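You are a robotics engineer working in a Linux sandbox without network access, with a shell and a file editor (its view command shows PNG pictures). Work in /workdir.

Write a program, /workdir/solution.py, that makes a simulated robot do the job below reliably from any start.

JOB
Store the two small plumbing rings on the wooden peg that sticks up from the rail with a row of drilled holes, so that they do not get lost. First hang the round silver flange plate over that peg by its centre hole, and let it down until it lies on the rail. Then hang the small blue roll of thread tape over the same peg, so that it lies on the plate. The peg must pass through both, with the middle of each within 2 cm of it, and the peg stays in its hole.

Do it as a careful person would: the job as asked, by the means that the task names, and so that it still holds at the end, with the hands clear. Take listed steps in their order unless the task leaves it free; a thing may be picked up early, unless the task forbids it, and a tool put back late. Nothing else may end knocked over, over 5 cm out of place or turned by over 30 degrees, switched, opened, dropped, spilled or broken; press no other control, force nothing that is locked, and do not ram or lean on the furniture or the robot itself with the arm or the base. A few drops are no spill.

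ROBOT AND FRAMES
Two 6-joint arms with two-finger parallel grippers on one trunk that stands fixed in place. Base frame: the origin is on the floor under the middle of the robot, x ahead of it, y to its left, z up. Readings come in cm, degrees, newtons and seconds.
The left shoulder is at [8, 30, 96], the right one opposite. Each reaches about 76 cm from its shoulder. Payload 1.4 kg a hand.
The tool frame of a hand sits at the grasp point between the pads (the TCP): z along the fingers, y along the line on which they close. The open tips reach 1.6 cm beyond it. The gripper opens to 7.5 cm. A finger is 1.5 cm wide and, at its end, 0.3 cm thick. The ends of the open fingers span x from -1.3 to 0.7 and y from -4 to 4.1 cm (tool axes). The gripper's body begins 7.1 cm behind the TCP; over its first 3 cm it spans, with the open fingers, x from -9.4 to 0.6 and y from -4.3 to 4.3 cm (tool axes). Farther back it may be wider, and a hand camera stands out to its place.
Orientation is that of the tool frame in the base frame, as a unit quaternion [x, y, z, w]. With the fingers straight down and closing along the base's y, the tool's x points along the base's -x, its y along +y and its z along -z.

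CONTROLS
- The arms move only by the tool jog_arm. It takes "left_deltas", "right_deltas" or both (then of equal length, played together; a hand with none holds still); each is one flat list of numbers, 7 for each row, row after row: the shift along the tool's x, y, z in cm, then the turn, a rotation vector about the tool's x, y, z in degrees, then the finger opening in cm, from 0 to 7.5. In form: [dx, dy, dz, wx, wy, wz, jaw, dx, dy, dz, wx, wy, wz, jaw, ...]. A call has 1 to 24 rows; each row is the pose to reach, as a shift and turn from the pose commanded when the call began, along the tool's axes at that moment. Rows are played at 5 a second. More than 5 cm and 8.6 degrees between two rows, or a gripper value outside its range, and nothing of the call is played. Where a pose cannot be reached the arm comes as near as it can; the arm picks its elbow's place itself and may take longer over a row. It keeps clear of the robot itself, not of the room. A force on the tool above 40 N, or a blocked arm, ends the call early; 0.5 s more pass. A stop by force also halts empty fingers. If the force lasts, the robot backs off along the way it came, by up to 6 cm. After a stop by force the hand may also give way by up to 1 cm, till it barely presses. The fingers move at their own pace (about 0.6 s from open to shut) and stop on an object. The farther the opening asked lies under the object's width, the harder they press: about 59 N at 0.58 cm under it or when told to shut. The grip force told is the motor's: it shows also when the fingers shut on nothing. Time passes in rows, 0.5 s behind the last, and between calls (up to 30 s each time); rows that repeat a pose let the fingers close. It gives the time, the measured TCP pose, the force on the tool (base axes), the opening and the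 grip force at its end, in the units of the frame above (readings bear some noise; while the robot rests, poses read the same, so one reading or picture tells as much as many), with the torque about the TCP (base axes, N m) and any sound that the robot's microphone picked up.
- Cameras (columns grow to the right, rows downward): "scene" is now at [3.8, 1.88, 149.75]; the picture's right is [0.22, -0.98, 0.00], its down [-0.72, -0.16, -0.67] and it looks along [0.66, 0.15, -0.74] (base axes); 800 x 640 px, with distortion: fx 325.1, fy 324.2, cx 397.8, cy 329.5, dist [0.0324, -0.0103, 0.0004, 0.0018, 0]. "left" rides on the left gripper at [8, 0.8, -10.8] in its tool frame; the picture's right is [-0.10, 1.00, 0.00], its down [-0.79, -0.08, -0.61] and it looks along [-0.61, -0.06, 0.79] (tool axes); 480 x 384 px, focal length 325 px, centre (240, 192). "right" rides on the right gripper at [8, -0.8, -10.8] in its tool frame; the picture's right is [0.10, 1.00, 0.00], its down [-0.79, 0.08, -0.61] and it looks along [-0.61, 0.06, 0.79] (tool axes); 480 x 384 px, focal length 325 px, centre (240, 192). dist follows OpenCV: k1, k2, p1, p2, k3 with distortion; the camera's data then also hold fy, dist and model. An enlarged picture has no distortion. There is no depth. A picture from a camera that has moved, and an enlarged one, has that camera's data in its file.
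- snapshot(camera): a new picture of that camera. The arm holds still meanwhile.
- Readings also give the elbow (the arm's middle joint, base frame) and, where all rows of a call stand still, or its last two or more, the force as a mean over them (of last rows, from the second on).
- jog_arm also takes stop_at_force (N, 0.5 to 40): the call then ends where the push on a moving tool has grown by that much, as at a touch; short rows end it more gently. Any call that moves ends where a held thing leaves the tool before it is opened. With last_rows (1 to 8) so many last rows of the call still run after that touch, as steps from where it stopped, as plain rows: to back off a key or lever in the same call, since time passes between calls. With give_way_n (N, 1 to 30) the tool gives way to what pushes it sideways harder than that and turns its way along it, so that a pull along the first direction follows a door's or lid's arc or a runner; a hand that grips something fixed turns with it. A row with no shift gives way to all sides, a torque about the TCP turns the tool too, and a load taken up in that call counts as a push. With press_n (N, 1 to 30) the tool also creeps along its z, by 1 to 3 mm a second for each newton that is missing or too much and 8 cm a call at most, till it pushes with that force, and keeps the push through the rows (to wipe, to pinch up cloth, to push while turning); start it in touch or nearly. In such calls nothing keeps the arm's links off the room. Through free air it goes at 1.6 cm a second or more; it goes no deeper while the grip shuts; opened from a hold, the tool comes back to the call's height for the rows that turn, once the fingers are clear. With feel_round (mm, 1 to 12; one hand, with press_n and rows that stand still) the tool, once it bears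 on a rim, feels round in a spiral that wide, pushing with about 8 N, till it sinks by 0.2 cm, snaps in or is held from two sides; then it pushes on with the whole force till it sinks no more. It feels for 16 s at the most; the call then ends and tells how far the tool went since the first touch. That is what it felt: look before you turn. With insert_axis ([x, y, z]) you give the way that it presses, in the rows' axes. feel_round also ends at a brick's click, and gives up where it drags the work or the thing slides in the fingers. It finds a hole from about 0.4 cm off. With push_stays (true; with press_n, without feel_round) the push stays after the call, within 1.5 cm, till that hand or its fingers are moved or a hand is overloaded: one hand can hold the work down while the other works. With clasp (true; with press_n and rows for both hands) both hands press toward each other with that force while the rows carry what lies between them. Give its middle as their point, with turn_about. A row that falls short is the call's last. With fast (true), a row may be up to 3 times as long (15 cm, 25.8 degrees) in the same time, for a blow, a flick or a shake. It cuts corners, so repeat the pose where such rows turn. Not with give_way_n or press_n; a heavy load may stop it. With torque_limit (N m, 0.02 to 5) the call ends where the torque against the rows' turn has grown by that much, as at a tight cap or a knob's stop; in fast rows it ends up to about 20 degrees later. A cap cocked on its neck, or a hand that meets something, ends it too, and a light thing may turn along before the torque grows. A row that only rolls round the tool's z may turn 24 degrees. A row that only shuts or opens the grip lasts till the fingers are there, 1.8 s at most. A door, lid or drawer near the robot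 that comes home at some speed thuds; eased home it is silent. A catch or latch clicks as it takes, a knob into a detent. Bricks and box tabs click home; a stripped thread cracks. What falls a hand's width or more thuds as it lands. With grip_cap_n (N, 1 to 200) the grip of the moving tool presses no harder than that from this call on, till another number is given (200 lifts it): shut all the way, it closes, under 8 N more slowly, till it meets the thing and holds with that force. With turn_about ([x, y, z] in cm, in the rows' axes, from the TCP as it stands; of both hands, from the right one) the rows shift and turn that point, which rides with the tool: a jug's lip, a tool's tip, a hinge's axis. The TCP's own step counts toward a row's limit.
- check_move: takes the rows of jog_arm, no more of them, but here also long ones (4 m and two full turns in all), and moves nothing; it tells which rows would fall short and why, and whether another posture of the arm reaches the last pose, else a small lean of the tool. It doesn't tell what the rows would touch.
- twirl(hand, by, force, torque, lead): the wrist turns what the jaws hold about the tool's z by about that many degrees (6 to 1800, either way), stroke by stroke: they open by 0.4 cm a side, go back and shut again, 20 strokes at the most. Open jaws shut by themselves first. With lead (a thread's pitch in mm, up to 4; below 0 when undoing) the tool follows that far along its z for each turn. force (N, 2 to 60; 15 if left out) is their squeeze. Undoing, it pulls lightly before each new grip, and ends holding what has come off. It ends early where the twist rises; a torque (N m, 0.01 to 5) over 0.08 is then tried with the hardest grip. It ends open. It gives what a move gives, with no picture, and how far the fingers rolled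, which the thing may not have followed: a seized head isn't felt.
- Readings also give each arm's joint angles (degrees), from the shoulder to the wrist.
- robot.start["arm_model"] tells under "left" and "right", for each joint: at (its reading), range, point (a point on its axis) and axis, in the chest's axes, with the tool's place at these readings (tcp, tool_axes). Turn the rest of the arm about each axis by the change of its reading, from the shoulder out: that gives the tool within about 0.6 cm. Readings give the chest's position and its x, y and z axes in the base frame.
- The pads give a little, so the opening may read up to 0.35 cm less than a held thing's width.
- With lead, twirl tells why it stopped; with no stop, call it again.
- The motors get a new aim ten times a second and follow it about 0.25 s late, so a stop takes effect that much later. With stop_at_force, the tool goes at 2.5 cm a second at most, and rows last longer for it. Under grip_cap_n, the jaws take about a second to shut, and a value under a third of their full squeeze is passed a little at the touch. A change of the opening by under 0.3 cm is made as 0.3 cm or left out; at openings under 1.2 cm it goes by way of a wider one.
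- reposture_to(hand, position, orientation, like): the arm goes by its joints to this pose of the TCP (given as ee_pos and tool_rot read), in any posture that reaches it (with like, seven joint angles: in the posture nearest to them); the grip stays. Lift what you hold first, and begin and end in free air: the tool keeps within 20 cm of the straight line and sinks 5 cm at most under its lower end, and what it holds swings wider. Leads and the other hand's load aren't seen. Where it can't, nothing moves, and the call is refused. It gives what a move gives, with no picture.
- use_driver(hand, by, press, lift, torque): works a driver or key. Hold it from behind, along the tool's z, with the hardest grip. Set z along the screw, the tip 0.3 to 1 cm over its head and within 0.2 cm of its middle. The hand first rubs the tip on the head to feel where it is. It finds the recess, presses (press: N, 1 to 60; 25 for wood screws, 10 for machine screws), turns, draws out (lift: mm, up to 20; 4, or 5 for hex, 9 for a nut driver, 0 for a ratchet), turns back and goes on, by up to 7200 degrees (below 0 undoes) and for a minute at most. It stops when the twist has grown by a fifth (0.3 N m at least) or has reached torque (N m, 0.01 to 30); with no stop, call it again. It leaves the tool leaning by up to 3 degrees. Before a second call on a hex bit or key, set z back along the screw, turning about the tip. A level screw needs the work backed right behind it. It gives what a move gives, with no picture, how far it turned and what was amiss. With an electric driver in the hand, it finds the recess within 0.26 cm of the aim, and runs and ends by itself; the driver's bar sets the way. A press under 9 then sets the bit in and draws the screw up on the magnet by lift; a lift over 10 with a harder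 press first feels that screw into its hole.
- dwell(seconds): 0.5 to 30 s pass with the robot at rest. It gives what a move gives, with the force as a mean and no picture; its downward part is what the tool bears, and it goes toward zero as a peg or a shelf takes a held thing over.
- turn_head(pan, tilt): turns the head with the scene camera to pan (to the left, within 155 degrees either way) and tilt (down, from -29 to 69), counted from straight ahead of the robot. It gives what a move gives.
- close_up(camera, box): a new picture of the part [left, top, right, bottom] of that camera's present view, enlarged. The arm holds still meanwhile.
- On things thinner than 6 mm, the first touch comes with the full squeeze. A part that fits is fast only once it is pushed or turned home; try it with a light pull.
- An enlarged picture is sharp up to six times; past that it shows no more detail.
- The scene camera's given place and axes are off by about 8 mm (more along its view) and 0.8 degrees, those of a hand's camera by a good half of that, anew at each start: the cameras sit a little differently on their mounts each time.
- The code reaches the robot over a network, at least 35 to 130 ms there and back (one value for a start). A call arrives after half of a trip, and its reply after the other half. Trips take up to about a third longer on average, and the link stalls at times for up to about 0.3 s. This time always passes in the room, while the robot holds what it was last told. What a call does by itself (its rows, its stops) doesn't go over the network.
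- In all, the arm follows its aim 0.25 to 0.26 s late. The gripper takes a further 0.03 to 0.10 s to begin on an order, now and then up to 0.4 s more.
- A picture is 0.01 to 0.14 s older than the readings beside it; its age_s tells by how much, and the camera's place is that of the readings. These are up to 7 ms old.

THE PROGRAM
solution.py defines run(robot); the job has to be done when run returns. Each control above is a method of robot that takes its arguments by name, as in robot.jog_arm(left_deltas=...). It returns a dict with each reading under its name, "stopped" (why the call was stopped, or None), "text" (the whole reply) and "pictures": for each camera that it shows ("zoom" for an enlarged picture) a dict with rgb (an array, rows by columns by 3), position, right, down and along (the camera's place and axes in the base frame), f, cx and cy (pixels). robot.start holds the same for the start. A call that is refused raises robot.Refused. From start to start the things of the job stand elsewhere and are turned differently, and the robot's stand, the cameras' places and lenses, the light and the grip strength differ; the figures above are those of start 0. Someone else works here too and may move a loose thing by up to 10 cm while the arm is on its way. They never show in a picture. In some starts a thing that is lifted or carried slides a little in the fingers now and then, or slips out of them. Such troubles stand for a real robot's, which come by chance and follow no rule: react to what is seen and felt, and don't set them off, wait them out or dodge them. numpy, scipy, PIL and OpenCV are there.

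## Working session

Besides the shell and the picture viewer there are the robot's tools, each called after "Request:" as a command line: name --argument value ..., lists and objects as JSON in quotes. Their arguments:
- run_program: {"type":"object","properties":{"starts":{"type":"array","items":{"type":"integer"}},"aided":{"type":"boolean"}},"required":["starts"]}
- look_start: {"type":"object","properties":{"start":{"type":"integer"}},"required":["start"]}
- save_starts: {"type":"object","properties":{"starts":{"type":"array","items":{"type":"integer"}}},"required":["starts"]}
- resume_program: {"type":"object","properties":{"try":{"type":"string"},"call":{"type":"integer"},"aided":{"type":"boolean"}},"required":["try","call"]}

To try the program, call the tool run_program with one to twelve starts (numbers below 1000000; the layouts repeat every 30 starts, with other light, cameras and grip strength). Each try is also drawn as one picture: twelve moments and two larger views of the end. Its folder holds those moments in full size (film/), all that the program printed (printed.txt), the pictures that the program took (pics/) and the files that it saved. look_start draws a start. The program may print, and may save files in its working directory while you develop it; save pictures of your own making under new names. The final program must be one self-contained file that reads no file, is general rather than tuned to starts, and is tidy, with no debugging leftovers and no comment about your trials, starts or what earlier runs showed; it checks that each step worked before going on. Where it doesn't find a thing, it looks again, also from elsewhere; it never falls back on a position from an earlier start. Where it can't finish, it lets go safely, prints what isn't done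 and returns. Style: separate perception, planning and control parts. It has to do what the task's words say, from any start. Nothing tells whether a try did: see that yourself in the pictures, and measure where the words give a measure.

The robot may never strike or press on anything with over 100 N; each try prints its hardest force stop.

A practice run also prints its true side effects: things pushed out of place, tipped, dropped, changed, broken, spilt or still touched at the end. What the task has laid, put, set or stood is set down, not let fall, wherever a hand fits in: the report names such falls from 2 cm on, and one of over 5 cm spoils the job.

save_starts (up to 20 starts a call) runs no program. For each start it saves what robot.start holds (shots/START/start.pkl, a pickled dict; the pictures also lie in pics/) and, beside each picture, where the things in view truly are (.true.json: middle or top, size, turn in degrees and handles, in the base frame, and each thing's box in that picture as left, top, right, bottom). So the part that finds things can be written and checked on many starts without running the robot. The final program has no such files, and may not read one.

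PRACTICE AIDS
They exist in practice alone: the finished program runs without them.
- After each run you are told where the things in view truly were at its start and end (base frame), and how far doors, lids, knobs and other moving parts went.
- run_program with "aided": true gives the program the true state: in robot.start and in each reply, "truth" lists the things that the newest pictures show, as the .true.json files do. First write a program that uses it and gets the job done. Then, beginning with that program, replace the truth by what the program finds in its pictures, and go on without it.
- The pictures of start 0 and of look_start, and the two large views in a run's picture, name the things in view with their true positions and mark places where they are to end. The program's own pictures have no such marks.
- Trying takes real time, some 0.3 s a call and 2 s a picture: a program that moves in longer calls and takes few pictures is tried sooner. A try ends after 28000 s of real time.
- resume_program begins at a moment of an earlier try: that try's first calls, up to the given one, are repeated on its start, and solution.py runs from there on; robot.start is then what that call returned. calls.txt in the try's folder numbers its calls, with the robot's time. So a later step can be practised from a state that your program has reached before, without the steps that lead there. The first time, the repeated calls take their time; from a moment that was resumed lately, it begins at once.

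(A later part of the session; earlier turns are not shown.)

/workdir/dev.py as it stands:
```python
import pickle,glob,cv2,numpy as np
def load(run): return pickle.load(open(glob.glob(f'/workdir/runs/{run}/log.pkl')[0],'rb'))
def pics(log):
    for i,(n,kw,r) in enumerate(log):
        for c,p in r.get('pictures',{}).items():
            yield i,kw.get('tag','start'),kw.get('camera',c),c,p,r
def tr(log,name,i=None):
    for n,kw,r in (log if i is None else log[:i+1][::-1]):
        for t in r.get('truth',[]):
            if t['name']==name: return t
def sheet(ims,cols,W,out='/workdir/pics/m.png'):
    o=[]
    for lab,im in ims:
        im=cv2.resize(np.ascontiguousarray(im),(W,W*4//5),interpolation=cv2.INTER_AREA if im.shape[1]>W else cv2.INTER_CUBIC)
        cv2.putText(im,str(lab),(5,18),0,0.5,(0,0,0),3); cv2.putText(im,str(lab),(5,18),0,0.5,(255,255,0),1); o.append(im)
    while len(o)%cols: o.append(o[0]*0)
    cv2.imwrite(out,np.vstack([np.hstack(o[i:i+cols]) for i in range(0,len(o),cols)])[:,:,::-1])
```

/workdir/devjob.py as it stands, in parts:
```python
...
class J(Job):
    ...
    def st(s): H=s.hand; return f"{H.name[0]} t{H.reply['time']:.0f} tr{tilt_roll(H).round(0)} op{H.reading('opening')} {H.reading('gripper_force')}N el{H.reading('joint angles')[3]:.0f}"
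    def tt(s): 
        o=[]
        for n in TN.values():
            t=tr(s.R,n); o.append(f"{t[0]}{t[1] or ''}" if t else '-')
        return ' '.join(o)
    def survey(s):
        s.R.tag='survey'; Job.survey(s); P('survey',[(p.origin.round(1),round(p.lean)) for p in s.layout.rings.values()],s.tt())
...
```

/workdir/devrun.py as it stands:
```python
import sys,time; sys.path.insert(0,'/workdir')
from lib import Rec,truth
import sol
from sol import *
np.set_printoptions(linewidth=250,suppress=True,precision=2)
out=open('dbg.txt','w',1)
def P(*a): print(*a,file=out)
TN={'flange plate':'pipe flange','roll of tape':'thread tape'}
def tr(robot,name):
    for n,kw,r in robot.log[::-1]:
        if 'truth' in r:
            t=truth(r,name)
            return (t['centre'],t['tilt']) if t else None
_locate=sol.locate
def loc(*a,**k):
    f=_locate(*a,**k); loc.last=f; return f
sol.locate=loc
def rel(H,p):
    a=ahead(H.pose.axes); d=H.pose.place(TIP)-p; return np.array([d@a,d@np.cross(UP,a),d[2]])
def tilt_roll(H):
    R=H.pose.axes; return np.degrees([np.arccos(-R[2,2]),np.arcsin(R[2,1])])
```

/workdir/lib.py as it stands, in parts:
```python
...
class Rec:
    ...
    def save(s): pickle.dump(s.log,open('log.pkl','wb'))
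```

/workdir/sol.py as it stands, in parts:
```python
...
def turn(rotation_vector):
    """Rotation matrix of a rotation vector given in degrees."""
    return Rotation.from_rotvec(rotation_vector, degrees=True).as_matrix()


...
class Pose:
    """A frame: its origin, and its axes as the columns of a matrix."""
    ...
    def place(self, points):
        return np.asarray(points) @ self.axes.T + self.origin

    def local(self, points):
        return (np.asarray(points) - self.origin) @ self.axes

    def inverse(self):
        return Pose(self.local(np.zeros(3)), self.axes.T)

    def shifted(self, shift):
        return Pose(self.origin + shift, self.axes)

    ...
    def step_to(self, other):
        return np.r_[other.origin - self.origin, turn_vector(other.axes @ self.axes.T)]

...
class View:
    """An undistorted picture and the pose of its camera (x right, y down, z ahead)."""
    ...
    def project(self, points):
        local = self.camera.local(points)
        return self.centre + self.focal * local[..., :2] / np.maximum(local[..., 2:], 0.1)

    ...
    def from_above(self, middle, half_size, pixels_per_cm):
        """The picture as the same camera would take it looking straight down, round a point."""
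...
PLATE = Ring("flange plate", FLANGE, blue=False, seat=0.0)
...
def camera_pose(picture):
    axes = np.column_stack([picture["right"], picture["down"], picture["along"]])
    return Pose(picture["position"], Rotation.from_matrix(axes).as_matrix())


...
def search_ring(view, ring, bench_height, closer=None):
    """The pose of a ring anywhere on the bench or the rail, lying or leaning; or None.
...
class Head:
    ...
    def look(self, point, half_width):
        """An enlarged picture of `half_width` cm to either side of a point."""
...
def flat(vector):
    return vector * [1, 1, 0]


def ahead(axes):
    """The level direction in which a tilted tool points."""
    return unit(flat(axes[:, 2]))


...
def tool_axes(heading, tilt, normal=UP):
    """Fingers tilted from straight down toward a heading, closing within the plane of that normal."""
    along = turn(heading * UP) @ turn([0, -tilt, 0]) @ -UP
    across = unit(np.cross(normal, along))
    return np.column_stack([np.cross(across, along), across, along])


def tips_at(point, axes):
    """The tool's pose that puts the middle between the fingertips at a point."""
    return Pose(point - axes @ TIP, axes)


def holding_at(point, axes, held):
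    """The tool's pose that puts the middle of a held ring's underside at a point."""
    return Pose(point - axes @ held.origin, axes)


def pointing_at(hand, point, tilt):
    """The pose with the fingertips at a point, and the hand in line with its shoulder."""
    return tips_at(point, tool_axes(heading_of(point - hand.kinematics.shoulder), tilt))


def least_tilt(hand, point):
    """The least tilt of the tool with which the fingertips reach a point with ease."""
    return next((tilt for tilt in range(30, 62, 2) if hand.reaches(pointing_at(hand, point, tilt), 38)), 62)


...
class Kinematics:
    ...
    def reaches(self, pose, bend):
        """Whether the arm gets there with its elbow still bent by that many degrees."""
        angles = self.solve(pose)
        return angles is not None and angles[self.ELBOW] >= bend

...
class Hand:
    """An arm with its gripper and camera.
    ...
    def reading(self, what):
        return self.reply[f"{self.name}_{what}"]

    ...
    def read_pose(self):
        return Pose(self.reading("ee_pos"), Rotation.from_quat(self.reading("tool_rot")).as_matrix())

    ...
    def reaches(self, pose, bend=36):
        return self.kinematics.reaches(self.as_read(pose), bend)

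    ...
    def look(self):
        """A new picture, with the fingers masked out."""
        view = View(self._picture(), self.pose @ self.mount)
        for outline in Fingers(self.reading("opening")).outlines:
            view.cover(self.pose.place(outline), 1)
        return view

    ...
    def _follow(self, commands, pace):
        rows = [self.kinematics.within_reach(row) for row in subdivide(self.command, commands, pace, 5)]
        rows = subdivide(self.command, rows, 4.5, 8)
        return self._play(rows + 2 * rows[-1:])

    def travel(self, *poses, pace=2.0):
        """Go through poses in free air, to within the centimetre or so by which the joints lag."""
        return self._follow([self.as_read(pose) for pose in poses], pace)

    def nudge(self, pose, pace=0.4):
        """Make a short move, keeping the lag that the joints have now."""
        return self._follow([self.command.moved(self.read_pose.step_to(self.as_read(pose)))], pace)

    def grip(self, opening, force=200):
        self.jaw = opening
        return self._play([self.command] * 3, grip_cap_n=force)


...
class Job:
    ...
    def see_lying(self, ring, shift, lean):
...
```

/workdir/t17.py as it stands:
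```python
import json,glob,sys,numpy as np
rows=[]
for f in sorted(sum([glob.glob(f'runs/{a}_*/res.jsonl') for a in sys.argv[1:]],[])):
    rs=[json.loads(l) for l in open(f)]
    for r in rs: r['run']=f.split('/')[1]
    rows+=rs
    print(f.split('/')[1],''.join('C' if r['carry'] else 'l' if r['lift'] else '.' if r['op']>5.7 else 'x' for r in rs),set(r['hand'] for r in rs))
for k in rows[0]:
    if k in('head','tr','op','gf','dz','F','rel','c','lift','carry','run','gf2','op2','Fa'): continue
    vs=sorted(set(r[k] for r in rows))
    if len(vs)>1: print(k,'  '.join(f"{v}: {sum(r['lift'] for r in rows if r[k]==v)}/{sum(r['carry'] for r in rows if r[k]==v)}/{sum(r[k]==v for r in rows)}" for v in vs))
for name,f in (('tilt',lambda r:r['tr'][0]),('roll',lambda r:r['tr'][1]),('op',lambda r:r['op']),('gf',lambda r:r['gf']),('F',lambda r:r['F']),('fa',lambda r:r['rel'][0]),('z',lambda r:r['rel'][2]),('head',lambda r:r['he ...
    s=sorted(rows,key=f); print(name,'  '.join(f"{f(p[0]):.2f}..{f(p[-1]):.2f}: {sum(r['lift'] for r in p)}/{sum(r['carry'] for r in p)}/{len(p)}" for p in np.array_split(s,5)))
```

Request:
run_program --starts '[34,48,35]' --aided true

```text
start 34: the program ran to its end; ended at 334 s after 231 calls; force stops 0; side effects: none; picture: runs/025_start34/film.png
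truly, at the start (base frame, cm): pipe flange middle [55.0, 0.0, 90.5], turned 0.0 degrees; fitter's bench top top [93.0, 0.0, 90.0], turned 90.0 degrees; thread tape middle [50.7, 11.8, 90.7], turned 128.0 degrees; sanding disc middle [55.5, 27.0, 90.1], turned 0.0 degrees; shelf pin middle [55.0, -25.0, 90.8], turned 178.0 degrees; cabinet knob middle [57.3, -37.0, 91.7], turned 65.0 degrees; hardware tray middle [61.0, -30.0, 91.5], turned 90.0 degrees; wood glue bottle middle [58.0, 42.0, 98.4], turned 60.0 degrees; shelf pin middle [59.3, -17.4, 90.8], turned -163.0 degrees; cabinet knob middle [61.8, -37.4, 91.7], turned 93.0 degrees; cup hinge middle [62.4, -30.4, 91.1], turned -171.0 degrees; cup hinge middle [62.5, -22.3, 91.1], turned -177.0 degrees; shelf pin middle [63.3, -17.5, 90.8], turned -171.0 degrees; cabinet knob middle [65.8, -37.3, 91.7], turned 95.0 degrees; joining peg middle [65.0, 18.5, 93.7], turned 0.0 degrees; dowelled rail middle [65.0, 16.0, 91.7], turned 90.0 degrees
truly, at the end (base frame, cm): pipe flange middle [53.6, -4.5, 90.5], turned -9.0 degrees; fitter's bench top top [93.0, 0.0, 90.0], turned 90.0 degrees; thread tape middle [50.7, 11.8, 90.7], turned 128.0 degrees; shelf pin middle [55.0, -25.0, 90.8], turned 178.0 degrees; sanding disc middle [55.5, 27.0, 90.1], turned 0.0 degrees; cabinet knob middle [57.3, -37.0, 91.7], turned 65.0 degrees; cabinet knob middle [56.7, -41.8, 91.7], turned 70.0 degrees; hardware tray middle [61.0, -30.0, 91.5], turned 90.0 degrees; shelf pin middle [59.3, -17.4, 90.8], turned -163.0 degrees; cabinet knob middle [61.8, -37.4, 91.7], turned 93.0 degrees; cup hinge middle [62.4, -30.4, 91.1], turned -171.0 degrees; cabinet knob middle [61.4, -42.1, 91.7], turned 84.0 degrees; cup hinge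 middle [62.5, -22.3, 91.1], turned -177.0 degrees; joining peg middle [65.0, 18.5, 93.7], turned 0.0 degrees; shelf pin middle [63.3, -17.5, 90.8], turned -171.0 degrees; cabinet knob middle [65.8, -37.3, 91.7], turned 95.0 degrees
truly, parts that move: hinge stile screw slides from 0 (shut) to 14 (open) mm: 0 at the start, 0 to 0 on the way, 0 at the end

start 48: the program ran to its end; ended at 389 s after 251 calls; force stops 0; side effects: none; picture: runs/025_start48/film.png
truly, at the start (base frame, cm): pipe flange middle [60.0, -5.0, 90.5], turned 0.0 degrees; fitter's bench top top [98.0, -5.0, 90.0], turned 90.0 degrees; thread tape middle [58.7, 5.6, 90.7], turned 44.0 degrees; shelf pin middle [60.0, -30.0, 90.8], turned 178.0 degrees; sanding disc middle [60.5, 22.0, 90.1], turned 0.0 degrees; wood glue bottle middle [63.0, 37.0, 98.4], turned 60.0 degrees; shelf pin middle [64.3, -22.4, 90.8], turned -163.0 degrees; hardware tray middle [66.0, -35.0, 91.5], turned 90.0 degrees; cup hinge middle [67.5, -27.3, 91.1], turned -177.0 degrees; cup hinge middle [67.4, -35.4, 91.1], turned -171.0 degrees; shelf pin middle [68.3, -22.5, 90.8], turned -171.0 degrees; shelf pin middle [71.7, -22.4, 90.8], turned -165.0 degrees; cabinet knob middle [70.8, -42.3, 91.7], turned 95.0 degrees; joining peg middle [70.0, 13.5, 93.7], turned 0.0 degrees; dowelled rail middle [70.0, 11.0, 91.7], turned 90.0 degrees; cabinet knob middle [71.2, -46.8, 91.7], turned 110.0 degrees
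truly, at the end (base frame, cm): pipe flange middle [57.6, -6.4, 90.5], turned 4.0 degrees; fitter's bench top top [98.0, -5.0, 90.0], turned 90.0 degrees; thread tape middle [58.7, 5.6, 90.7], turned 44.0 degrees; shelf pin middle [60.0, -30.0, 90.8], turned 178.0 degrees; wood glue bottle middle [63.0, 37.0, 98.4], turned 60.0 degrees; sanding disc middle [60.5, 22.0, 90.1], turned 0.0 degrees; shelf pin middle [64.3, -22.4, 90.8], turned -163.0 degrees; cabinet knob middle [62.3, -42.0, 91.7], turned 65.0 degrees; hardware tray middle [66.0, -35.0, 91.5], turned 90.0 degrees; cabinet knob middle [61.7, -46.8, 91.7], turned 70.0 degrees; cup hinge middle [67.5, -27.3, 91.1], turned -177.0 degrees; cup hinge middle [67.4, -35.4, 91.1], turned -171.0 degrees; shelf pin middle [68.3, -22.5, 90.8], turned -171.0 degrees; sanding disc middle [63.0, 51.0, 90.1], turned 0.0 degrees; cabinet knob middle [66.4, -47.1, 91.7], turned 84.0 degrees; shelf pin middle [71.7, -22.4, 90.8], turned -165.0 degrees
truly, parts that move: hinge stile screw slides from 0 (shut) to 14 (open) mm: 0 at the start, 0 to 0 on the way, 0 at the end

start 35: the program ran to its end; ended at 542 s after 370 calls; force stops 0; side effects: none; picture: runs/025_start35/film.png
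truly, at the start (base frame, cm): pipe flange middle [55.0, 0.0, 90.5], turned 0.0 degrees; fitter's bench top top [93.0, 0.0, 90.0], turned 90.0 degrees; thread tape middle [56.6, 14.8, 90.7], turned -112.0 degrees; sanding disc middle [55.5, 27.0, 90.1], turned 0.0 degrees; hardware tray middle [61.0, -30.0, 91.5], turned 90.0 degrees; wood glue bottle middle [58.0, 42.0, 98.4], turned 60.0 degrees; shelf pin middle [59.3, -17.4, 90.8], turned -163.0 degrees; cup hinge middle [62.4, -30.4, 91.1], turned -171.0 degrees; cup hinge middle [62.5, -22.3, 91.1], turned -177.0 degrees; shelf pin middle [63.3, -17.5, 90.8], turned -171.0 degrees; joining peg middle [65.0, 18.5, 93.7], turned 0.0 degrees; dowelled rail middle [65.0, 16.0, 91.7], turned 90.0 degrees; shelf pin middle [66.7, -17.4, 90.8], turned -165.0 degrees; drawer pull middle [68.0, -58.0, 90.5], turned 80.0 degrees; digital level button middle [72.5, 54.8, 95.0], slid to -0.0 (shut 0.0, open 0.4); filled rail middle [82.0, 30.0, 90.9], turned 86.0 degrees
truly, at the end (base frame, cm): pipe flange middle [54.5, 2.2, 90.5], turned -14.0 degrees; fitter's bench top top [93.0, 0.0, 90.0], turned 90.0 degrees; thread tape middle [56.6, 14.8, 90.7], turned -112.0 degrees; sanding disc middle [55.5, 27.0, 90.1], turned 0.0 degrees; hardware tray middle [61.0, -30.0, 91.5], turned 90.0 degrees; shelf pin middle [59.3, -17.4, 90.8], turned -163.0 degrees; cup hinge middle [62.4, -30.4, 91.1], turned -171.0 degrees; cup hinge middle [62.5, -22.3, 91.1], turned -177.0 degrees; joining peg middle [65.0, 18.5, 93.7], turned 0.0 degrees; shelf pin middle [63.3, -17.5, 90.8], turned -171.0 degrees; cabinet knob middle [65.8, -37.3, 91.7], turned 95.0 degrees; dowelled rail middle [65.0, 16.0, 91.7], turned 90.0 degrees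; cabinet knob middle [66.2, -41.8, 91.7], turned 110.0 degrees; shelf pin middle [66.7, -17.4, 90.8], turned -165.0 degrees; sanding disc middle [58.0, 56.0, 90.1], turned 0.0 degrees; drawer pull middle [68.0, -58.0, 90.5], turned 80.0 degrees
truly, parts that move: digital level button slides from 0 (shut) to 4 (open) mm: -0 at the start, -0 to -0 on the way, -0 at the end; hinge stile screw slides from 0 (shut) to 14 (open) mm: 0 at the start, 0 to 0 on the way, 0 at the end
```

```bash
cd /workdir; python t17.py 025; cut -c1-150 runs/025_*/dbg.txt | head -30
```

```text
025_start34 ....x {'left'}
025_start35 .....x.....x. {'left'}
025_start48 ...x {'right'}
fa -0.2: 0/0/9  0.0: 0/0/5  0.2: 0/0/8
press 1.5: 0/0/7  3.0: 0/0/7  5.0: 0/0/5  7.0: 0/0/3
cap 3: 0/0/7  5: 0/0/4  7: 0/0/7  12: 0/0/4
first 0: 0/0/15  3: 0/0/7
pace 0.4: 0/0/13  1.0: 0/0/9
hand left: 0/0/18  right: 0/0/4
n 0: 0/0/8  2: 0/0/14
tilt 38.35..39.90: 0/0/5  41.35..41.67: 0/0/5  43.03..44.31: 0/0/4  44.55..46.26: 0/0/4  47.71..51.28: 0/0/4
roll -0.02..0.06: 0/0/5  0.06..0.12: 0/0/5  0.15..0.41: 0/0/4  0.44..0.61: 0/0/4  0.87..1.20: 0/0/4
op 4.99..5.71: 0/0/5  5.80..5.91: 0/0/5  5.96..6.04: 0/0/4  6.05..6.08: 0/0/4  6.26..6.66: 0/0/4
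gf 0.00..1.40: 0/0/5  2.40..3.10: 0/0/5  3.50..6.00: 0/0/4  6.80..9.50: 0/0/4  10.00..13.30: 0/0/4
F 2.10..3.60: 0/0/5  3.70..6.10: 0/0/5  6.40..7.80: 0/0/4  7.90..9.70: 0/0/4  11.40..16.50: 0/0/4
fa -0.30..-0.02: 0/0/5  0.06..0.17: 0/0/5  0.18..0.32: 0/0/4  0.33..0.44: 0/0/4  0.61..1.21: 0/0/4
z -0.22..-0.17: 0/0/5  -0.11..0.02: 0/0/5  0.07..0.15: 0/0/4  0.18..0.22: 0/0/4  0.22..0.76: 0/0/4
head -36.69..-36.69: 0/0/5  -31.03..-31.03: 0/0/5  -31.03..-31.03: 0/0/4  -31.03..-31.03: 0/0/4  24.36..24.36: 0/0/4
survey [(array([55. , -0.4, 90.1]), 0), (array([50.4, 11.4, 90.5]), 0)] [55.0, 0.0, 90.5] [50.7, 11.8, 90.7]
SETBACK the flange plate is not where it was l t16 tr[35. -0.] op7.49 0.1N el62 [54.8, -5.9, 90.5] [50.7, 11.8, 90.7]
survey [(array([54.6, -6.3, 90.3]), 0), (array([50.5, 11.4, 90.5]), 0)] [54.8, -5.9, 90.5] [50.7, 11.8, 90.7]
push [53.8, -4.9, 90.5] [50.7, 11.8, 90.7]
push [53.8, -4.9, 90.5] [50.7, 11.8, 90.7]
push [53.8, -5.0, 90.5] [50.7, 11.8, 90.7]
push [53.7, -5.0, 90.5] [50.7, 11.8, 90.7]
push [53.8, -4.8, 90.5] [50.7, 11.8, 90.7]
push [53.7, -4.7, 90.5] [50.7, 11.8, 90.7]
push [53.7, -4.8, 90.5] [50.7, 11.8, 90.7]
push [53.7, -4.8, 90.5] [50.7, 11.8, 90.7]
push [53.7, -4.8, 90.5] [50.7, 11.8, 90.7]
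push [53.6, -4.8, 90.5] [50.7, 11.8, 90.7]
push [53.6, -4.8, 90.5] [50.7, 11.8, 90.7]
push [53.7, -4.7, 90.5] [50.7, 11.8, 90.7]
push [53.6, -4.8, 90.5] [50.7, 11.8, 90.7]
push [53.6, -4.5, 90.5] [50.7, 11.8, 90.7]
push [53.6, -4.5, 90.5] [50.7, 11.8, 90.7]
survey [(array([55.2, -0.3, 89.3]), 0), (array([56.6, 14.5, 89.5]), 0)] [55.0, 0.0, 90.5] [56.6, 14.8, 90.7]
push [54.9, 0.9, 90.5] [56.6, 14.8, 90.7]
push [54.7, 1.0, 90.5] [56.6, 14.8, 90.7]
push [54.8, 1.2, 90.5] [56.6, 14.8, 90.7]
push [54.9, 1.2, 90.5] [56.6, 14.8, 90.7]
push [54.7, 1.4, 90.5] [56.6, 14.8, 90.7]
push [54.7, 1.5, 90.5] [56.6, 14.8, 90.7]
push [54.7, 1.6, 90.5] [56.6, 14.8, 90.7]
push [54.6, 1.7, 90.5] [56.6, 14.8, 90.7]
push [54.5, 1.9, 90.5] [56.6, 14.8, 90.7]
push [54.5, 2.0, 90.5] [56.6, 14.8, 90.7]
push [54.6, 2.1, 90.5] [56.6, 14.8, 90.7]
```

```bash
cd /workdir; ls runs/024_start35 runs/024_start35/film | head -30; python - <<'E'
import sys; sys.path.insert(0,'/workdir')
from dev import *
from sol import *
log=load('025_start34')
ims=[]
for i,(n,kw,r) in enumerate(log):
    for c,p in r.get('pictures',{}).items(): print(i,n,c,p['rgb'].shape)
E
ls runs/025_start34/pics | head -20; ls shots | wc -l; ls shots/4 shots/4/pics
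```

```text
runs/024_start35:
calls.txt
dbg.txt
film
film.png
log.pkl
pics
printed.txt
res.jsonl
solution.py

runs/024_start35/film:
00_0s.png
01_25s.png
02_47s.png
03_77s.png
04_100s.png
05_126s.png
06_160s.png
07_201s.png
08_250s.png
09_332s.png
10_414s.png
11_497s.png
204 snapshot left (384, 480, 3)
207 snapshot left (384, 480, 3)
213 snapshot left (384, 480, 3)
216 snapshot left (384, 480, 3)
222 snapshot left (384, 480, 3)
225 snapshot left (384, 480, 3)
000_left.json
000_left.png
000_right.json
000_right.png
000_scene.json
000_scene.png
001_left.json
001_left.png
003_zoom.json
003_zoom.png
004_zoom.json
004_zoom.png
006_zoom.json
006_zoom.png
007_zoom.json
007_zoom.png
009_left.json
009_left.png
010_left.json
010_left.png
30
shots/4:
pics
start.pkl

shots/4/pics:
000_left.json
000_left.png
000_left.true.json
000_right.json
000_right.png
000_right.true.json
000_scene.json
000_scene.png
000_scene.true.json
```

```bash
cd /workdir; python - <<'E'
import sys,json; sys.path.insert(0,'/workdir')
from dev import *
from sol import *
ims=[]
for run,f,fx,fy in (('025_start34','003',55,0),('025_start48','003',60,-5),('025_start35','003',55,0)):
    fn=sorted(glob.glob(f'runs/{run}/pics/*zoom.json'))[0]
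    j=json.load(open(fn)); rgb=cv2.imread(fn[:-4]+'png')[:,:,::-1].copy()
    p=dict(j,rgb=rgb); 
    if 'f' not in p: print(j)
    v=View(p,camera_pose(p)); 
    pose=search_ring(v,PLATE,90.)
    ab=v.from_above(pose.origin+[0,6,0],(12,15),20); im=ab.rgb.copy()
    for d in (5,7):
        a,b=ab.project(np.array([pose.origin+[-d,-20,0],pose.origin+[-d,-5,0]])).astype(int); cv2.line(im,tuple(map(int,a)),tuple(map(int,b)),(255,0,0),1)
    ims.append((run,im))
for k in ('02_47s','08_250s','09_332s'): ims.append((k,cv2.imread(f'runs/024_start35/film/{k}.png')[:,:,::-1]))
sheet(ims,3,540)
E
```

```text
(no output)
```

View /workdir/pics/m.png

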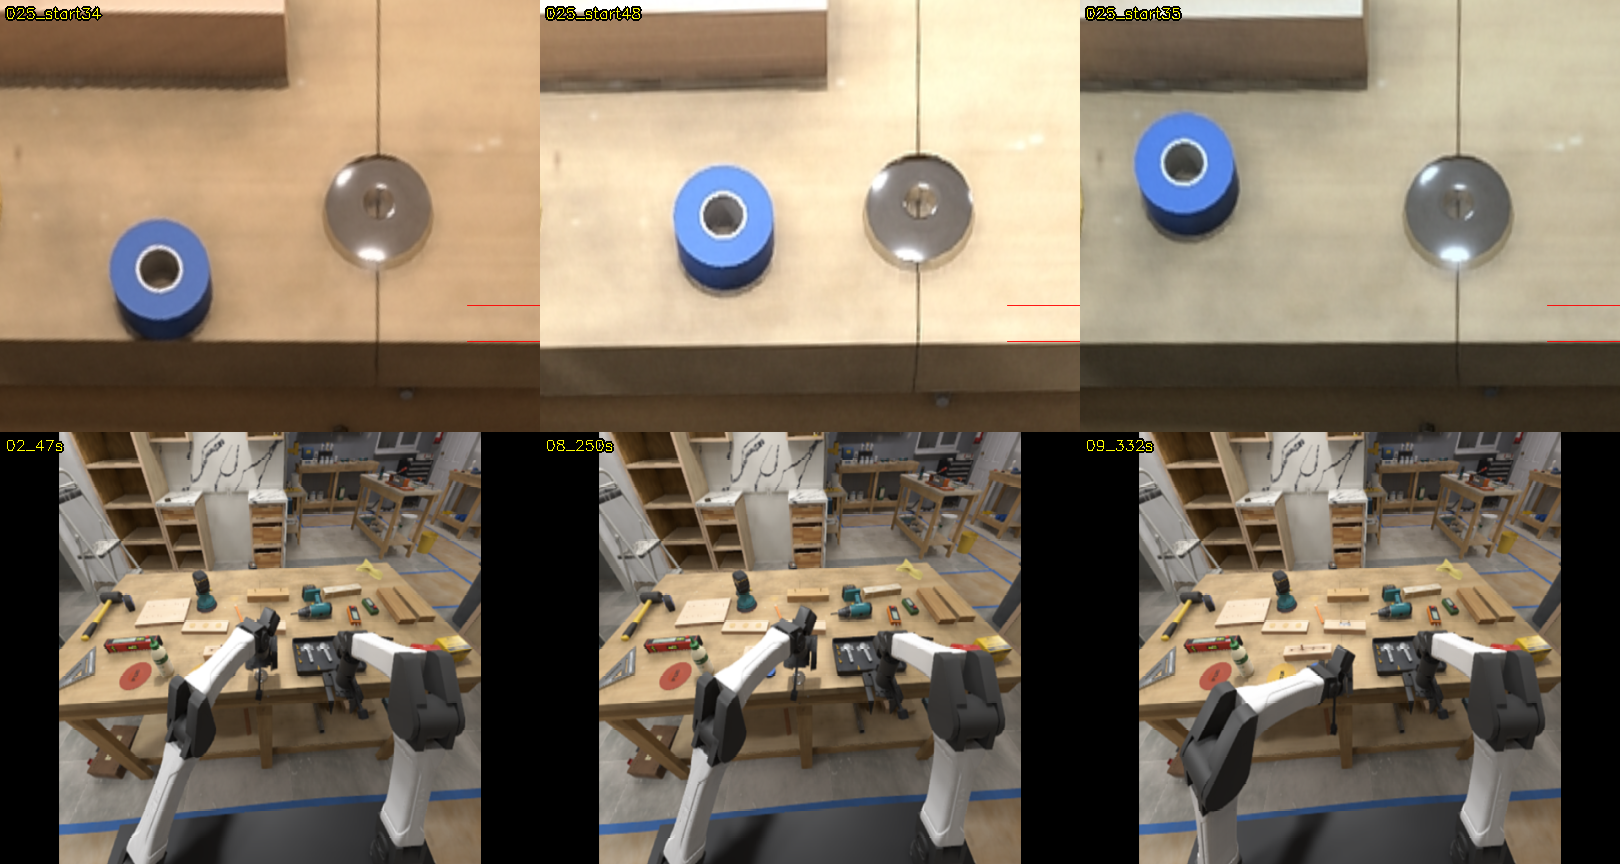

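```bash
cd /workdir; cat > exp_edge.py <<'E'
from devjob import *
import json
def hook(j,axes=None):
    H=j.hand; L=j.layout
    if axes is None:
        p=L.rings[PLATE].origin
        axes=pointing_at(H,p,max(36,least_tilt(H,p))).axes
    H.grip(0,15)
    j.go(tips_at(L.rings[PLATE].origin+4.5*UP-1.5*ahead(axes),axes))
    lying=j.see_lying(PLATE,1.5,2)
    for height,play in((2.4,.35),(1.3,.25)):
        for _ in range(3):
            H.nudge(tips_at(lying.place(height*UP),axes)); lying=j.see_lying(PLATE,.5,1.2)
            miss=lying.local(H.pose.place(TIP))-height*UP
            if np.linalg.norm(flat(miss))<play: break
    H.nudge(tips_at(lying.place(-.7*UP)-.2*ahead(axes),axes)); lying=j.see_lying(PLATE,.5,1.2)
    P(' hook',rel(H,lying.origin),j.st(),j.tt())
def drag(j,goal):
    H=j.hand; L=j.layout
    for k in range(7):
        t=np.array(tr(j.R,'pipe flange')[0]); d=flat(goal-t)
        if abs(d[0])<.11 and abs(d[1])<1: break
        if d[0]<-2: d[0]+=1
        H._follow([H.command.shifted(d)],.5)
        L.rings[PLATE]=Pose(np.r_[H.pose.place(TIP)[:2],L.rings[PLATE].origin[2]])
        lying=j.see_lying(PLATE,.7,1.2)
        P('  drag',d[:2],tr(j.R,'pipe flange'),rel(H,lying.origin),H.reading('wrist_force'))
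    H.nudge(H.pose.shifted(3*UP),pace=.3); j.see_lying(PLATE,.7,1.2); P(' out',j.tt())
def chord(j,edge,force,depth=1.1):
    H=j.hand; L=j.layout; axes=tool_axes(0,43); d=tr(j.R,'pipe flange')[0][0]-edge
    H.grip(7.5); X=np.array([1.,0,0])
    lying=L.rings[PLATE]
    H.travel(tips_at(lying.origin+3*UP-(d+2.5)*X,axes),pace=1.5); lying=j.see_lying(PLATE,1,1.5)
    for h,b in((1.5,d+1.7),(-depth,d+1.7),(-depth,d+1.2),(-depth,d+.2)):
        H.nudge(tips_at(lying.origin+h*UP-b*X,axes)); lying=j.see_lying(PLATE,.5,1.2)
    r=rel(H,lying.origin); F=H.reading('wrist_force')
    H.grip(6.5); H.grip(4.6,force); op=H.reading('opening'); gf=H.reading('gripper_force')
    j.held=H.pose.inverse()@lying
    H.nudge(H.pose.shifted(2.5*UP),pace=.3); H.nudge(H.pose.shifted(4*X),pace=.5)
    ok=H.reading('opening')>5.2
    P('CHORD d %.1f'%d,force,r,F,op,gf,'->',ok,j.st(),j.tt())
    if ok:
        p=H.pose; H.travel(p.shifted([2,3,2]),p.shifted([0,-3,0]),p,pace=1.5); H.look()
        P('   carried',j.st(),j.tt())
        H.nudge(holding_at(lying.origin+4*X+.8*UP,H.pose.axes,j.held)); L.rings[PLATE]=Pose(lying.origin+4*X)
    H.grip(7.5); H.nudge(H.pose.shifted(3.5*UP))
def run(robot):
    robot=Rec(robot); j=J(robot); j.V=False
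    try:
        t=tr(robot,'pipe flange')[0]; edge=t[0]-7; y=t[1]
        j.survey()
        for d,force in((1.2,15),(.8,25),(.8,8),(1.5,25),(1.1,45)):
            try:
                hook(j); drag(j,np.array([edge+d,y,0])); chord(j,edge,force)
            except Setback as e:
                P('SETBACK',e,j.st(),j.tt()); j.hand.grip(7.5); j.survey()
            if tr(robot,'pipe flange') is None or tr(robot,'pipe flange')[0][2]<80: break
    finally: robot.save()
E
cat > solution.py <<'E'
import sys; sys.path.insert(0,'/workdir')
from exp_edge import run
E
```

```text
(no output)
```

Request:
run_program --starts '[35]' --aided true

```text
start 35: the program ran to its end; ended at 123 s after 76 calls; force stops 0; side effects: flange tipped; flange was dropped, not set down; picture: runs/026_start35/film.png
truly, at the start (base frame, cm): pipe flange middle [55.0, 0.0, 90.5], turned 0.0 degrees; fitter's bench top top [93.0, 0.0, 90.0], turned 90.0 degrees; thread tape middle [56.6, 14.8, 90.7], turned -112.0 degrees; sanding disc middle [55.5, 27.0, 90.1], turned 0.0 degrees; hardware tray middle [61.0, -30.0, 91.5], turned 90.0 degrees; wood glue bottle middle [58.0, 42.0, 98.4], turned 60.0 degrees; shelf pin middle [59.3, -17.4, 90.8], turned -163.0 degrees; cup hinge middle [62.4, -30.4, 91.1], turned -171.0 degrees; cup hinge middle [62.5, -22.3, 91.1], turned -177.0 degrees; shelf pin middle [63.3, -17.5, 90.8], turned -171.0 degrees; joining peg middle [65.0, 18.5, 93.7], turned 0.0 degrees; dowelled rail middle [65.0, 16.0, 91.7], turned 90.0 degrees; shelf pin middle [66.7, -17.4, 90.8], turned -165.0 degrees; drawer pull middle [68.0, -58.0, 90.5], turned 80.0 degrees; digital level button middle [72.5, 54.8, 95.0], slid to -0.0 (shut 0.0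, open 0.4); filled rail middle [82.0, 30.0, 90.9], turned 86.0 degrees
truly, at the end (base frame, cm): fitter's bench top top [93.0, 0.0, 90.0], turned 90.0 degrees; thread tape middle [56.6, 14.8, 90.7], turned -112.0 degrees; joining peg middle [65.0, 18.5, 93.7], turned 0.0 degrees; dowelled rail middle [65.0, 16.0, 91.7], turned 90.0 degrees; sanding disc middle [55.5, 27.0, 90.1], turned 0.0 degrees; hardware tray middle [61.0, -30.0, 91.5], turned 90.0 degrees; shelf pin middle [59.3, -17.4, 90.8], turned -163.0 degrees; wood glue bottle middle [58.0, 42.0, 98.4], turned 60.0 degrees; cup hinge middle [62.4, -30.4, 91.1], turned -171.0 degrees; cup hinge middle [62.5, -22.3, 91.1], turned -177.0 degrees; shelf pin middle [63.3, -17.5, 90.8], turned -171.0 degrees; filled rail middle [82.0, 30.0, 90.9], turned 86.0 degrees; hinge stile screw middle [79.2, 0.1, 94.5], slid to 0.0 (shut 0.0, open 1.4); shelf pin middle [66.7, -17.4, 90.8], turned -165.0 degrees; hinge stile middle [79.0, -2.0, 91.6], turned 84.0 degrees; hinge stile screw middle [78.8, -4.1, 94.5], slid to 0.0 (shut 0.0, open 1.4)
truly, parts that move: digital level button slides from 0 (shut) to 4 (open) mm: -0 at the start, -0 to -0 on the way, -0 at the end; hinge stile screw slides from 0 (shut) to 14 (open) mm: 0 at the start, 0 to 0 on the way, 0 at the end
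```

```bash
cd /workdir; cut -c1-190 runs/026_*/dbg.txt | head -50
```

```text
survey [(array([55.2, -0.3, 89.3]), 0), (array([56.6, 14.5, 89.5]), 0)] [55.0, 0.0, 90.5] [56.6, 14.8, 90.7]
 hook [-0.02  0.08  0.37] l t32 tr[38. -0.] op0.0 41.9N el53 [55.4, -0.2, 90.5] [56.6, 14.8, 90.7]
  drag [-5.2  0.2] ([51.5, 0.2, 90.5], 0) [-0.31 -0.04  0.28] [5.2, -2.5, 1.3]
  drag [-1.3 -0.2] ([50.1, 0.0, 90.5], 0) [-0.31 -0.05  0.27] [5.5, -2.1, 2.7]
  drag [-0.9  0. ] ([49.3, 0.0, 90.5], 0) [-0.26 -0.03  0.25] [5.9, -2.8, 3.4]
 out [48.1, 0.5, 90.5] [56.6, 14.8, 90.7]
CHORD d 0.1 15 [-1.49 -0.04 -0.41] [-10.8, 5.0, 6.7] 5.91 12.8 -> True l t66 tr[43.  0.] op5.83 8.9N el70 [53.7, 0.8, 91.2]3 [56.6, 14.8, 90.7]
   carried l t68 tr[44.  0.] op5.8 15.4N el69 [53.8, 0.3, 91.1]4 [56.6, 14.8, 90.7]
 hook [-0.06  0.01  0.36] l t93 tr[38. -0.] op0.01 0.1N el63 [53.7, 0.4, 90.5] [56.6, 14.8, 90.7]
  drag [-3.9 -0.4] ([51.0, 0.3, 90.5], 0) [-0.23 -0.01  0.29] [5.9, -3.7, 2.9]
  drag [-1.2 -0.3] ([49.8, 0.1, 90.5], 0) [-0.25 -0.02  0.3 ] [7.0, -2.7, 2.7]
  drag [-1.  -0.1] ([48.7, 0.0, 90.5], 1) [-0.17 -0.02  0.26] [4.7, -1.8, 3.0]
SETBACK the flange plate is not where it was l t103 tr[34. -0.] op0.01 0.1N el79 [25.5, -6.0, 9.3]136 [56.6, 14.8, 90.7]
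survey [(array([60.7, 11.3, 90.9]), 46), (array([56.6, 14.5, 89.6]), 0)] [21.8, -7.4, 5.0]180 [56.6, 14.8, 90.7]
```

```bash
cd /workdir; python - <<'E'
import sys; sys.path.insert(0,'/workdir')
from dev import *
from sol import *
log=load('026_start35')
class R: start=log[0][2]
H=Hand(R,'left')
for p in ((51.5,0),(51.5,5),(51.5,10),(56.5,-5),(56.5,0),(56.5,5),(56.5,10)):
    print(p,[next((t for t in range(-10,60,2) if H.reaches(pointing_at(H,np.r_[p,90.],t),b)),None) for b in (30,38)],end='; ')
print()
cmd=H.home
for i,(n,kw,r) in enumerate(log):
    if 'left_deltas' in kw:
        d=np.array(kw['left_deltas'][-7:]); cmd=cmd@Pose(d[:3],turn(d[3:6])); H.reply=r
        if 26<r['time']<68: print(r['time'],'cmd',cmd.origin.round(2),'lag',cmd.step_to(H.read_pose).round(2),r['left_wrist_force'],r['left_opening'],r['stopped'] or '')
E
```

```text
Traceback (most recent call last):
  File "<stdin>", line 8, in <module>
  File "<stdin>", line 8, in <genexpr>
  File "/workdir/sol.py", line 802, in reaches
    return self.kinematics.reaches(self.as_read(pose), bend)
           ~~~~~~~~~~~~~~~~~~~~~~~^^^^^^^^^^^^^^^^^^^^^^^^^^
  File "/workdir/sol.py", line 757, in reaches
    angles = self.solve(pose)
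  File "/workdir/sol.py", line 747, in solve
    step = tool.step_to(pose)
  File "/workdir/sol.py", line 60, in step_to
    return np.r_[other.origin - self.origin, turn_vector(other.axes @ self.axes.T)]
                                             ~~~~~~~~~~~^^^^^^^^^^^^^^^^^^^^^^^^^^
  File "/workdir/sol.py", line 24, in turn_vector
    return Rotation.from_matrix(matrix).as_rotvec(degrees=True)
           ~~~~~~~~~~~~~~~~~~~~^^^^^^^^
  File "scipy/spatial/transform/_rotation.pyx", line 1143, in scipy.spatial.transform._rotation.Rotation.from_matrix
ValueError: Non-positive determinant (left-handed or null coordinate frame) in rotation matrix 0: [[0.         0.         0.        ]
 [0.         0.         0.        ]
 [0.00290504 0.00639751 0.99997532]].
```

```bash
cd /workdir; python - <<'E'
import sys; sys.path.insert(0,'/workdir')
from dev import *
from sol import *
log=load('026_start35')
class R: start=log[0][2]
H=Hand(R,'left')
for p in ((51.5,0),(51.5,5),(51.5,10),(56.5,-5),(56.5,0),(56.5,5),(56.5,10)):
    print(p,[next((t for t in range(2,60,2) if H.reaches(pointing_at(H,np.r_[p,90.],t),b)),None) for b in (30,38)],end='; ')
print()
cmd=H.home
for i,(n,kw,r) in enumerate(log):
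    if 'left_deltas' in kw:
        d=np.array(kw['left_deltas'][-7:]); cmd=cmd@Pose(d[:3],turn(d[3:6])); H.reply=r
        if 26<r['time']<68: print(r['time'],'cmd',cmd.origin.round(2),'lag',cmd.step_to(H.read_pose).round(2),r['left_wrist_force'],r['left_opening'],r['stopped'] or '')
E
```

```text
(51.5, 0) [24, 24]; (51.5, 5) [18, 20]; (51.5, 10) [14, 14]; (56.5, -5) [38, 40]; (56.5, 0) [32, 34]; (56.5, 5) [28, 28]; (56.5, 10) [24, 24]; 
27.4 cmd [55.2   0.99 93.04] lag [-0.05 -0.08  0.46  0.03 -0.37  0.18] [-4.7, 2.1, -0.6] 0.0 
29.4 cmd [55.16  0.94 91.87] lag [-0.03 -0.03  0.21  0.38 -0.22  0.02] [2.0, -1.4, 1.6] 0.0 
31.7 cmd [54.94  0.93 90.16] lag [ 0.51 -0.27  1.18 -0.64 -1.96 -0.33] [2.5, -1.8, 2.4] 0.0 
35.3 cmd [49.74  1.13 90.16] lag [ 1.46 -0.29  0.98 -1.35 -2.89 -0.11] [5.2, -2.5, 1.3] 0.0 
37.3 cmd [48.44  0.93 90.16] lag [ 1.36 -0.27  0.99 -1.26 -2.88  0.06] [5.5, -2.1, 2.7] 0.0 
39.0 cmd [47.54  0.93 90.16] lag [ 1.42 -0.23  0.97 -1.26 -2.88  0.06] [5.9, -2.8, 3.4] 0.0 
42.3 cmd [47.54  0.93 93.16] lag [ 0.11  0.31 -1.04  1.04  0.46  0.06] [0.4, -0.2, -2.4] 0.0 
44.3 cmd [47.54  0.93 93.16] lag [ 0.05  0.17 -0.74  0.85  0.48 -0.13] [1.1, 0.0, -1.7] 7.5 
46.7 cmd [45.24  0.73 93.96] lag [ 0.09  0.02 -0.59  0.27  0.47 -0.42] [1.4, 0.4, -1.2] 7.5 
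49.1 cmd [46.19  0.95 92.87] lag [-0.27 -0.07  0.21 -0.14  0.1  -0.22] [-2.9, 2.9, 0.3] 7.5 
52.3 cmd [46.72  1.26 89.44] lag [ 0.09 -0.1   0.74 -0.43 -0.62  0.21] [-1.1, 0.1, 2.2] 7.5 
54.1 cmd [47.    1.32 88.88] lag [-0.11 -0.13  1.3  -0.48 -0.56  0.06] [-3.3, 0.4, 3.3] 7.49 
56.2 cmd [48.28  1.38 88.28] lag [-1.21 -0.2   1.94  0.51  0.19 -1.42] [-10.8, 5.0, 6.7] 7.47 
58.2 cmd [48.28  1.38 88.28] lag [-1.16 -0.57  1.91 -0.31  0.2  -1.84] [-7.7, 3.2, 7.4] 6.45 
60.0 cmd [48.28  1.38 88.28] lag [-1.1  -0.77  1.92 -0.49  0.2  -2.03] [-7.5, 2.4, 6.6] 5.91 
62.8 cmd [48.28  1.38 90.78] lag [-0.29 -0.21  0.22 -0.45 -0.19 -0.8 ] [-5.2, 3.8, -0.8] 5.83 
65.5 cmd [52.28  1.38 90.78] lag [-0.13 -0.02  0.33 -0.08 -0.58  0.18] [-5.5, 4.1, -1.1] 5.83 
```

```bash
cd /workdir; python - <<'E'
import sys; sys.path.insert(0,'/workdir')
from dev import *
log=load('026_start35')
ims=[];t=0
for i,(n,kw,r) in enumerate(log):
    t=r.get('time',t)
    if n=='snapshot' and (31<t<32 or 39<t<69): ims.append((f'{i} {t:.0f}',r['pictures']['left']['rgb'][::-1,::-1]))
print(len(ims)); sheet(ims[:2]+ims[3:],3,520)
E
```

```text
8
```

View /workdir/pics/m.png

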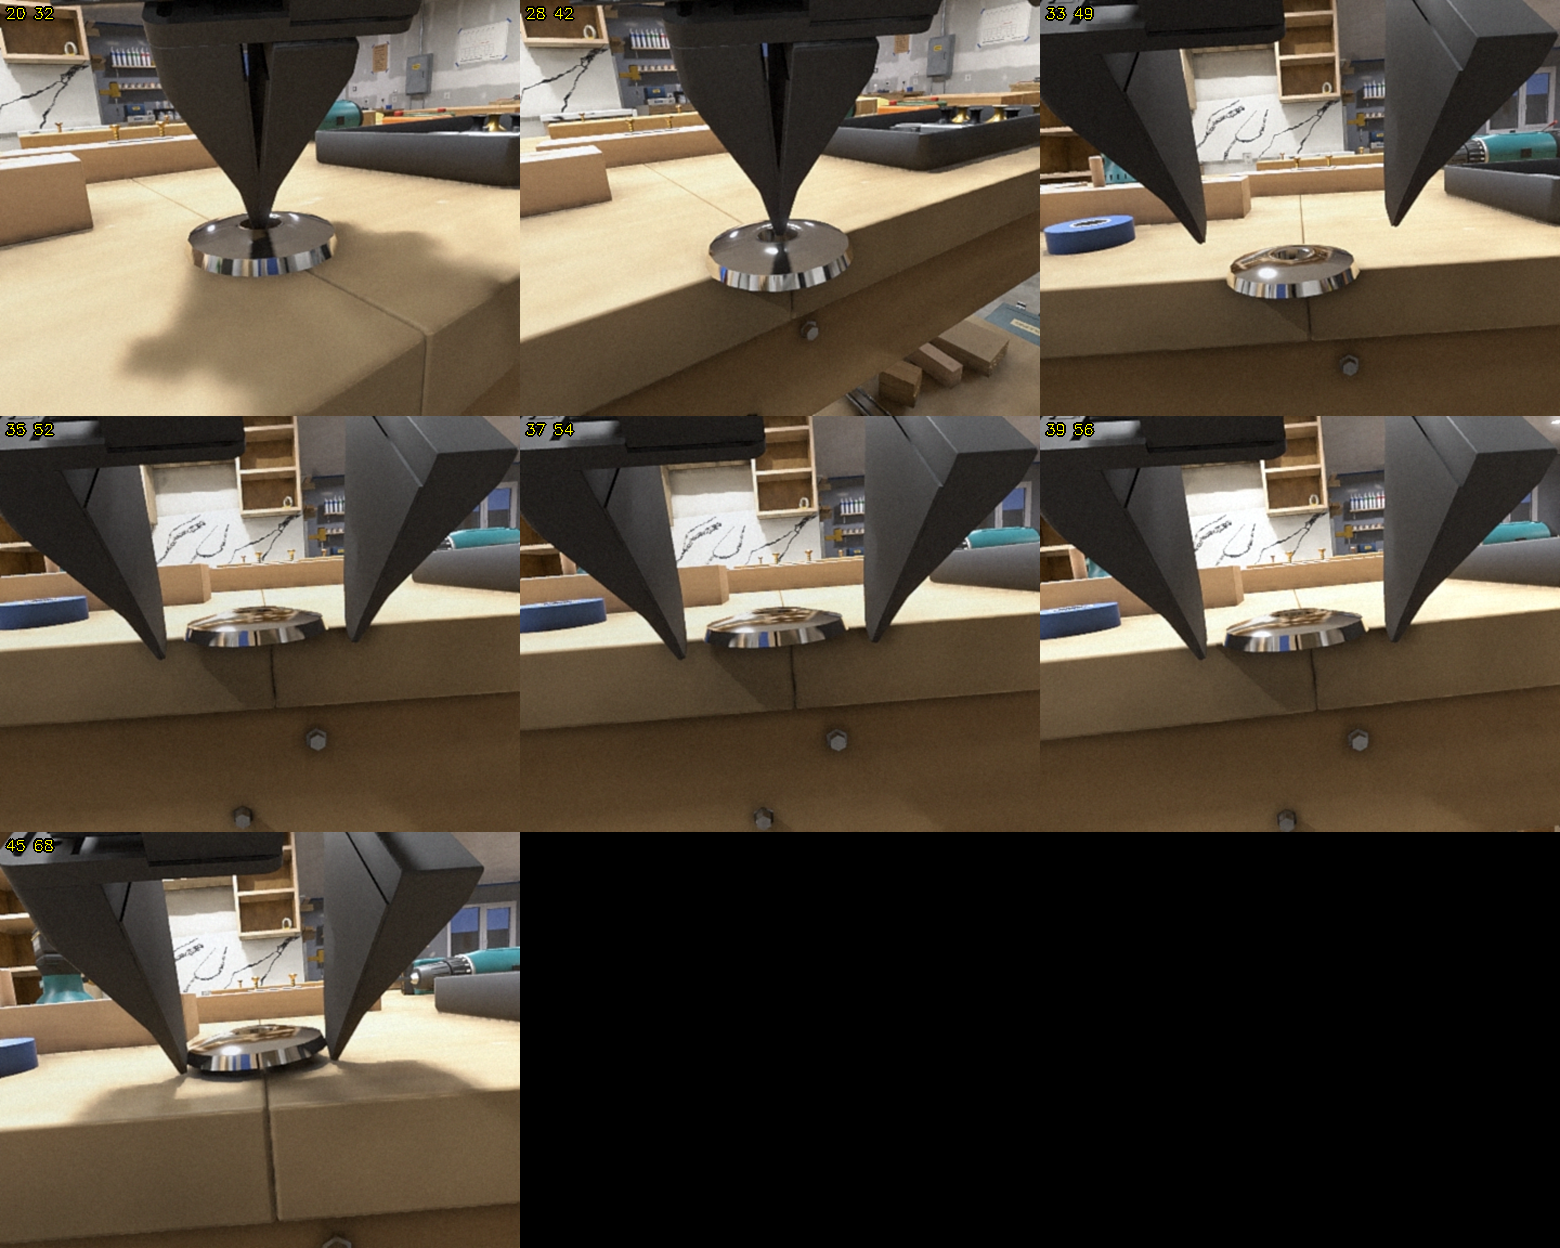

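```bash
cd /workdir; python - <<'E'
s=open('exp_edge.py').read()
s=s.replace("""    H.nudge(H.pose.shifted(3*UP),pace=.3); j.see_lying(PLATE,.7,1.2); P(' out',j.tt())""",
"""    H._follow([H.read_pose.shifted([0.2,0,0])],.4); a=tr(j.R,'pipe flange')[0]; p=H.pose
    H._follow([H.command.shifted([0.3,0,3.5])],.4); j.see_lying(PLATE,.7,1.2); P(' out',t,a,tr(j.R,'pipe flange'),H.pose.origin-p.origin)""")
s=s.replace("        P('  drag'","        if 0: P('  drag'").replace("    P(' hook'","    if 0: P(' hook'").replace("        if d[0]<-2: d[0]+=1\n","        if d[0]<-3: d[0]+=.5\n")
s=s.replace("for h,b in((1.5,d+1.7),(-depth,d+1.7),(-depth,d+1.2),(-depth,d+.2)):\n        H.nudge(tips_at(lying.origin+h*UP-b*X,axes)); lying=j.see_lying(PLATE,.5,1.2)",
"rs=[]\n    for h,b in((-depth,d+2),(-depth,d+1.5),(-depth,d+.1)):\n        H.nudge(tips_at(lying.origin+h*UP-b*X,axes)); lying=j.see_lying(PLATE,.5,1.2); rs.append(rel(H,lying.origin)[::2])")
s=s.replace("force,r,F,op","force,*rs,F,op").replace("ok=H.reading('opening')>5.2","ok=H.reading('opening')>op-.3 and op>3.5").replace("H.grip(4.6,force)","H.grip(3.2,force)")
s=s.replace("edge=t[0]-7;","edge=t[0]-7.6;").replace("((1.2,15),(.8,25),(.8,8),(1.5,25),(1.1,45))","((2.1,15),(1.7,15),(1.7,35),(1.35,15),(1.35,35),(1.1,15))")
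s=s.replace("H.nudge(H.pose.shifted(2.5*UP),pace=.3); H.nudge(H.pose.shifted(4*X),pace=.5)","H._follow([H.read_pose,H.read_pose.shifted(3.5*UP),H.read_pose.shifted(3.5*UP+4*X)],.4)").replace("depth=1.1","depth=1.2")
open('exp_edge.py','w').write(s)
E
```

```text
(no output)
```

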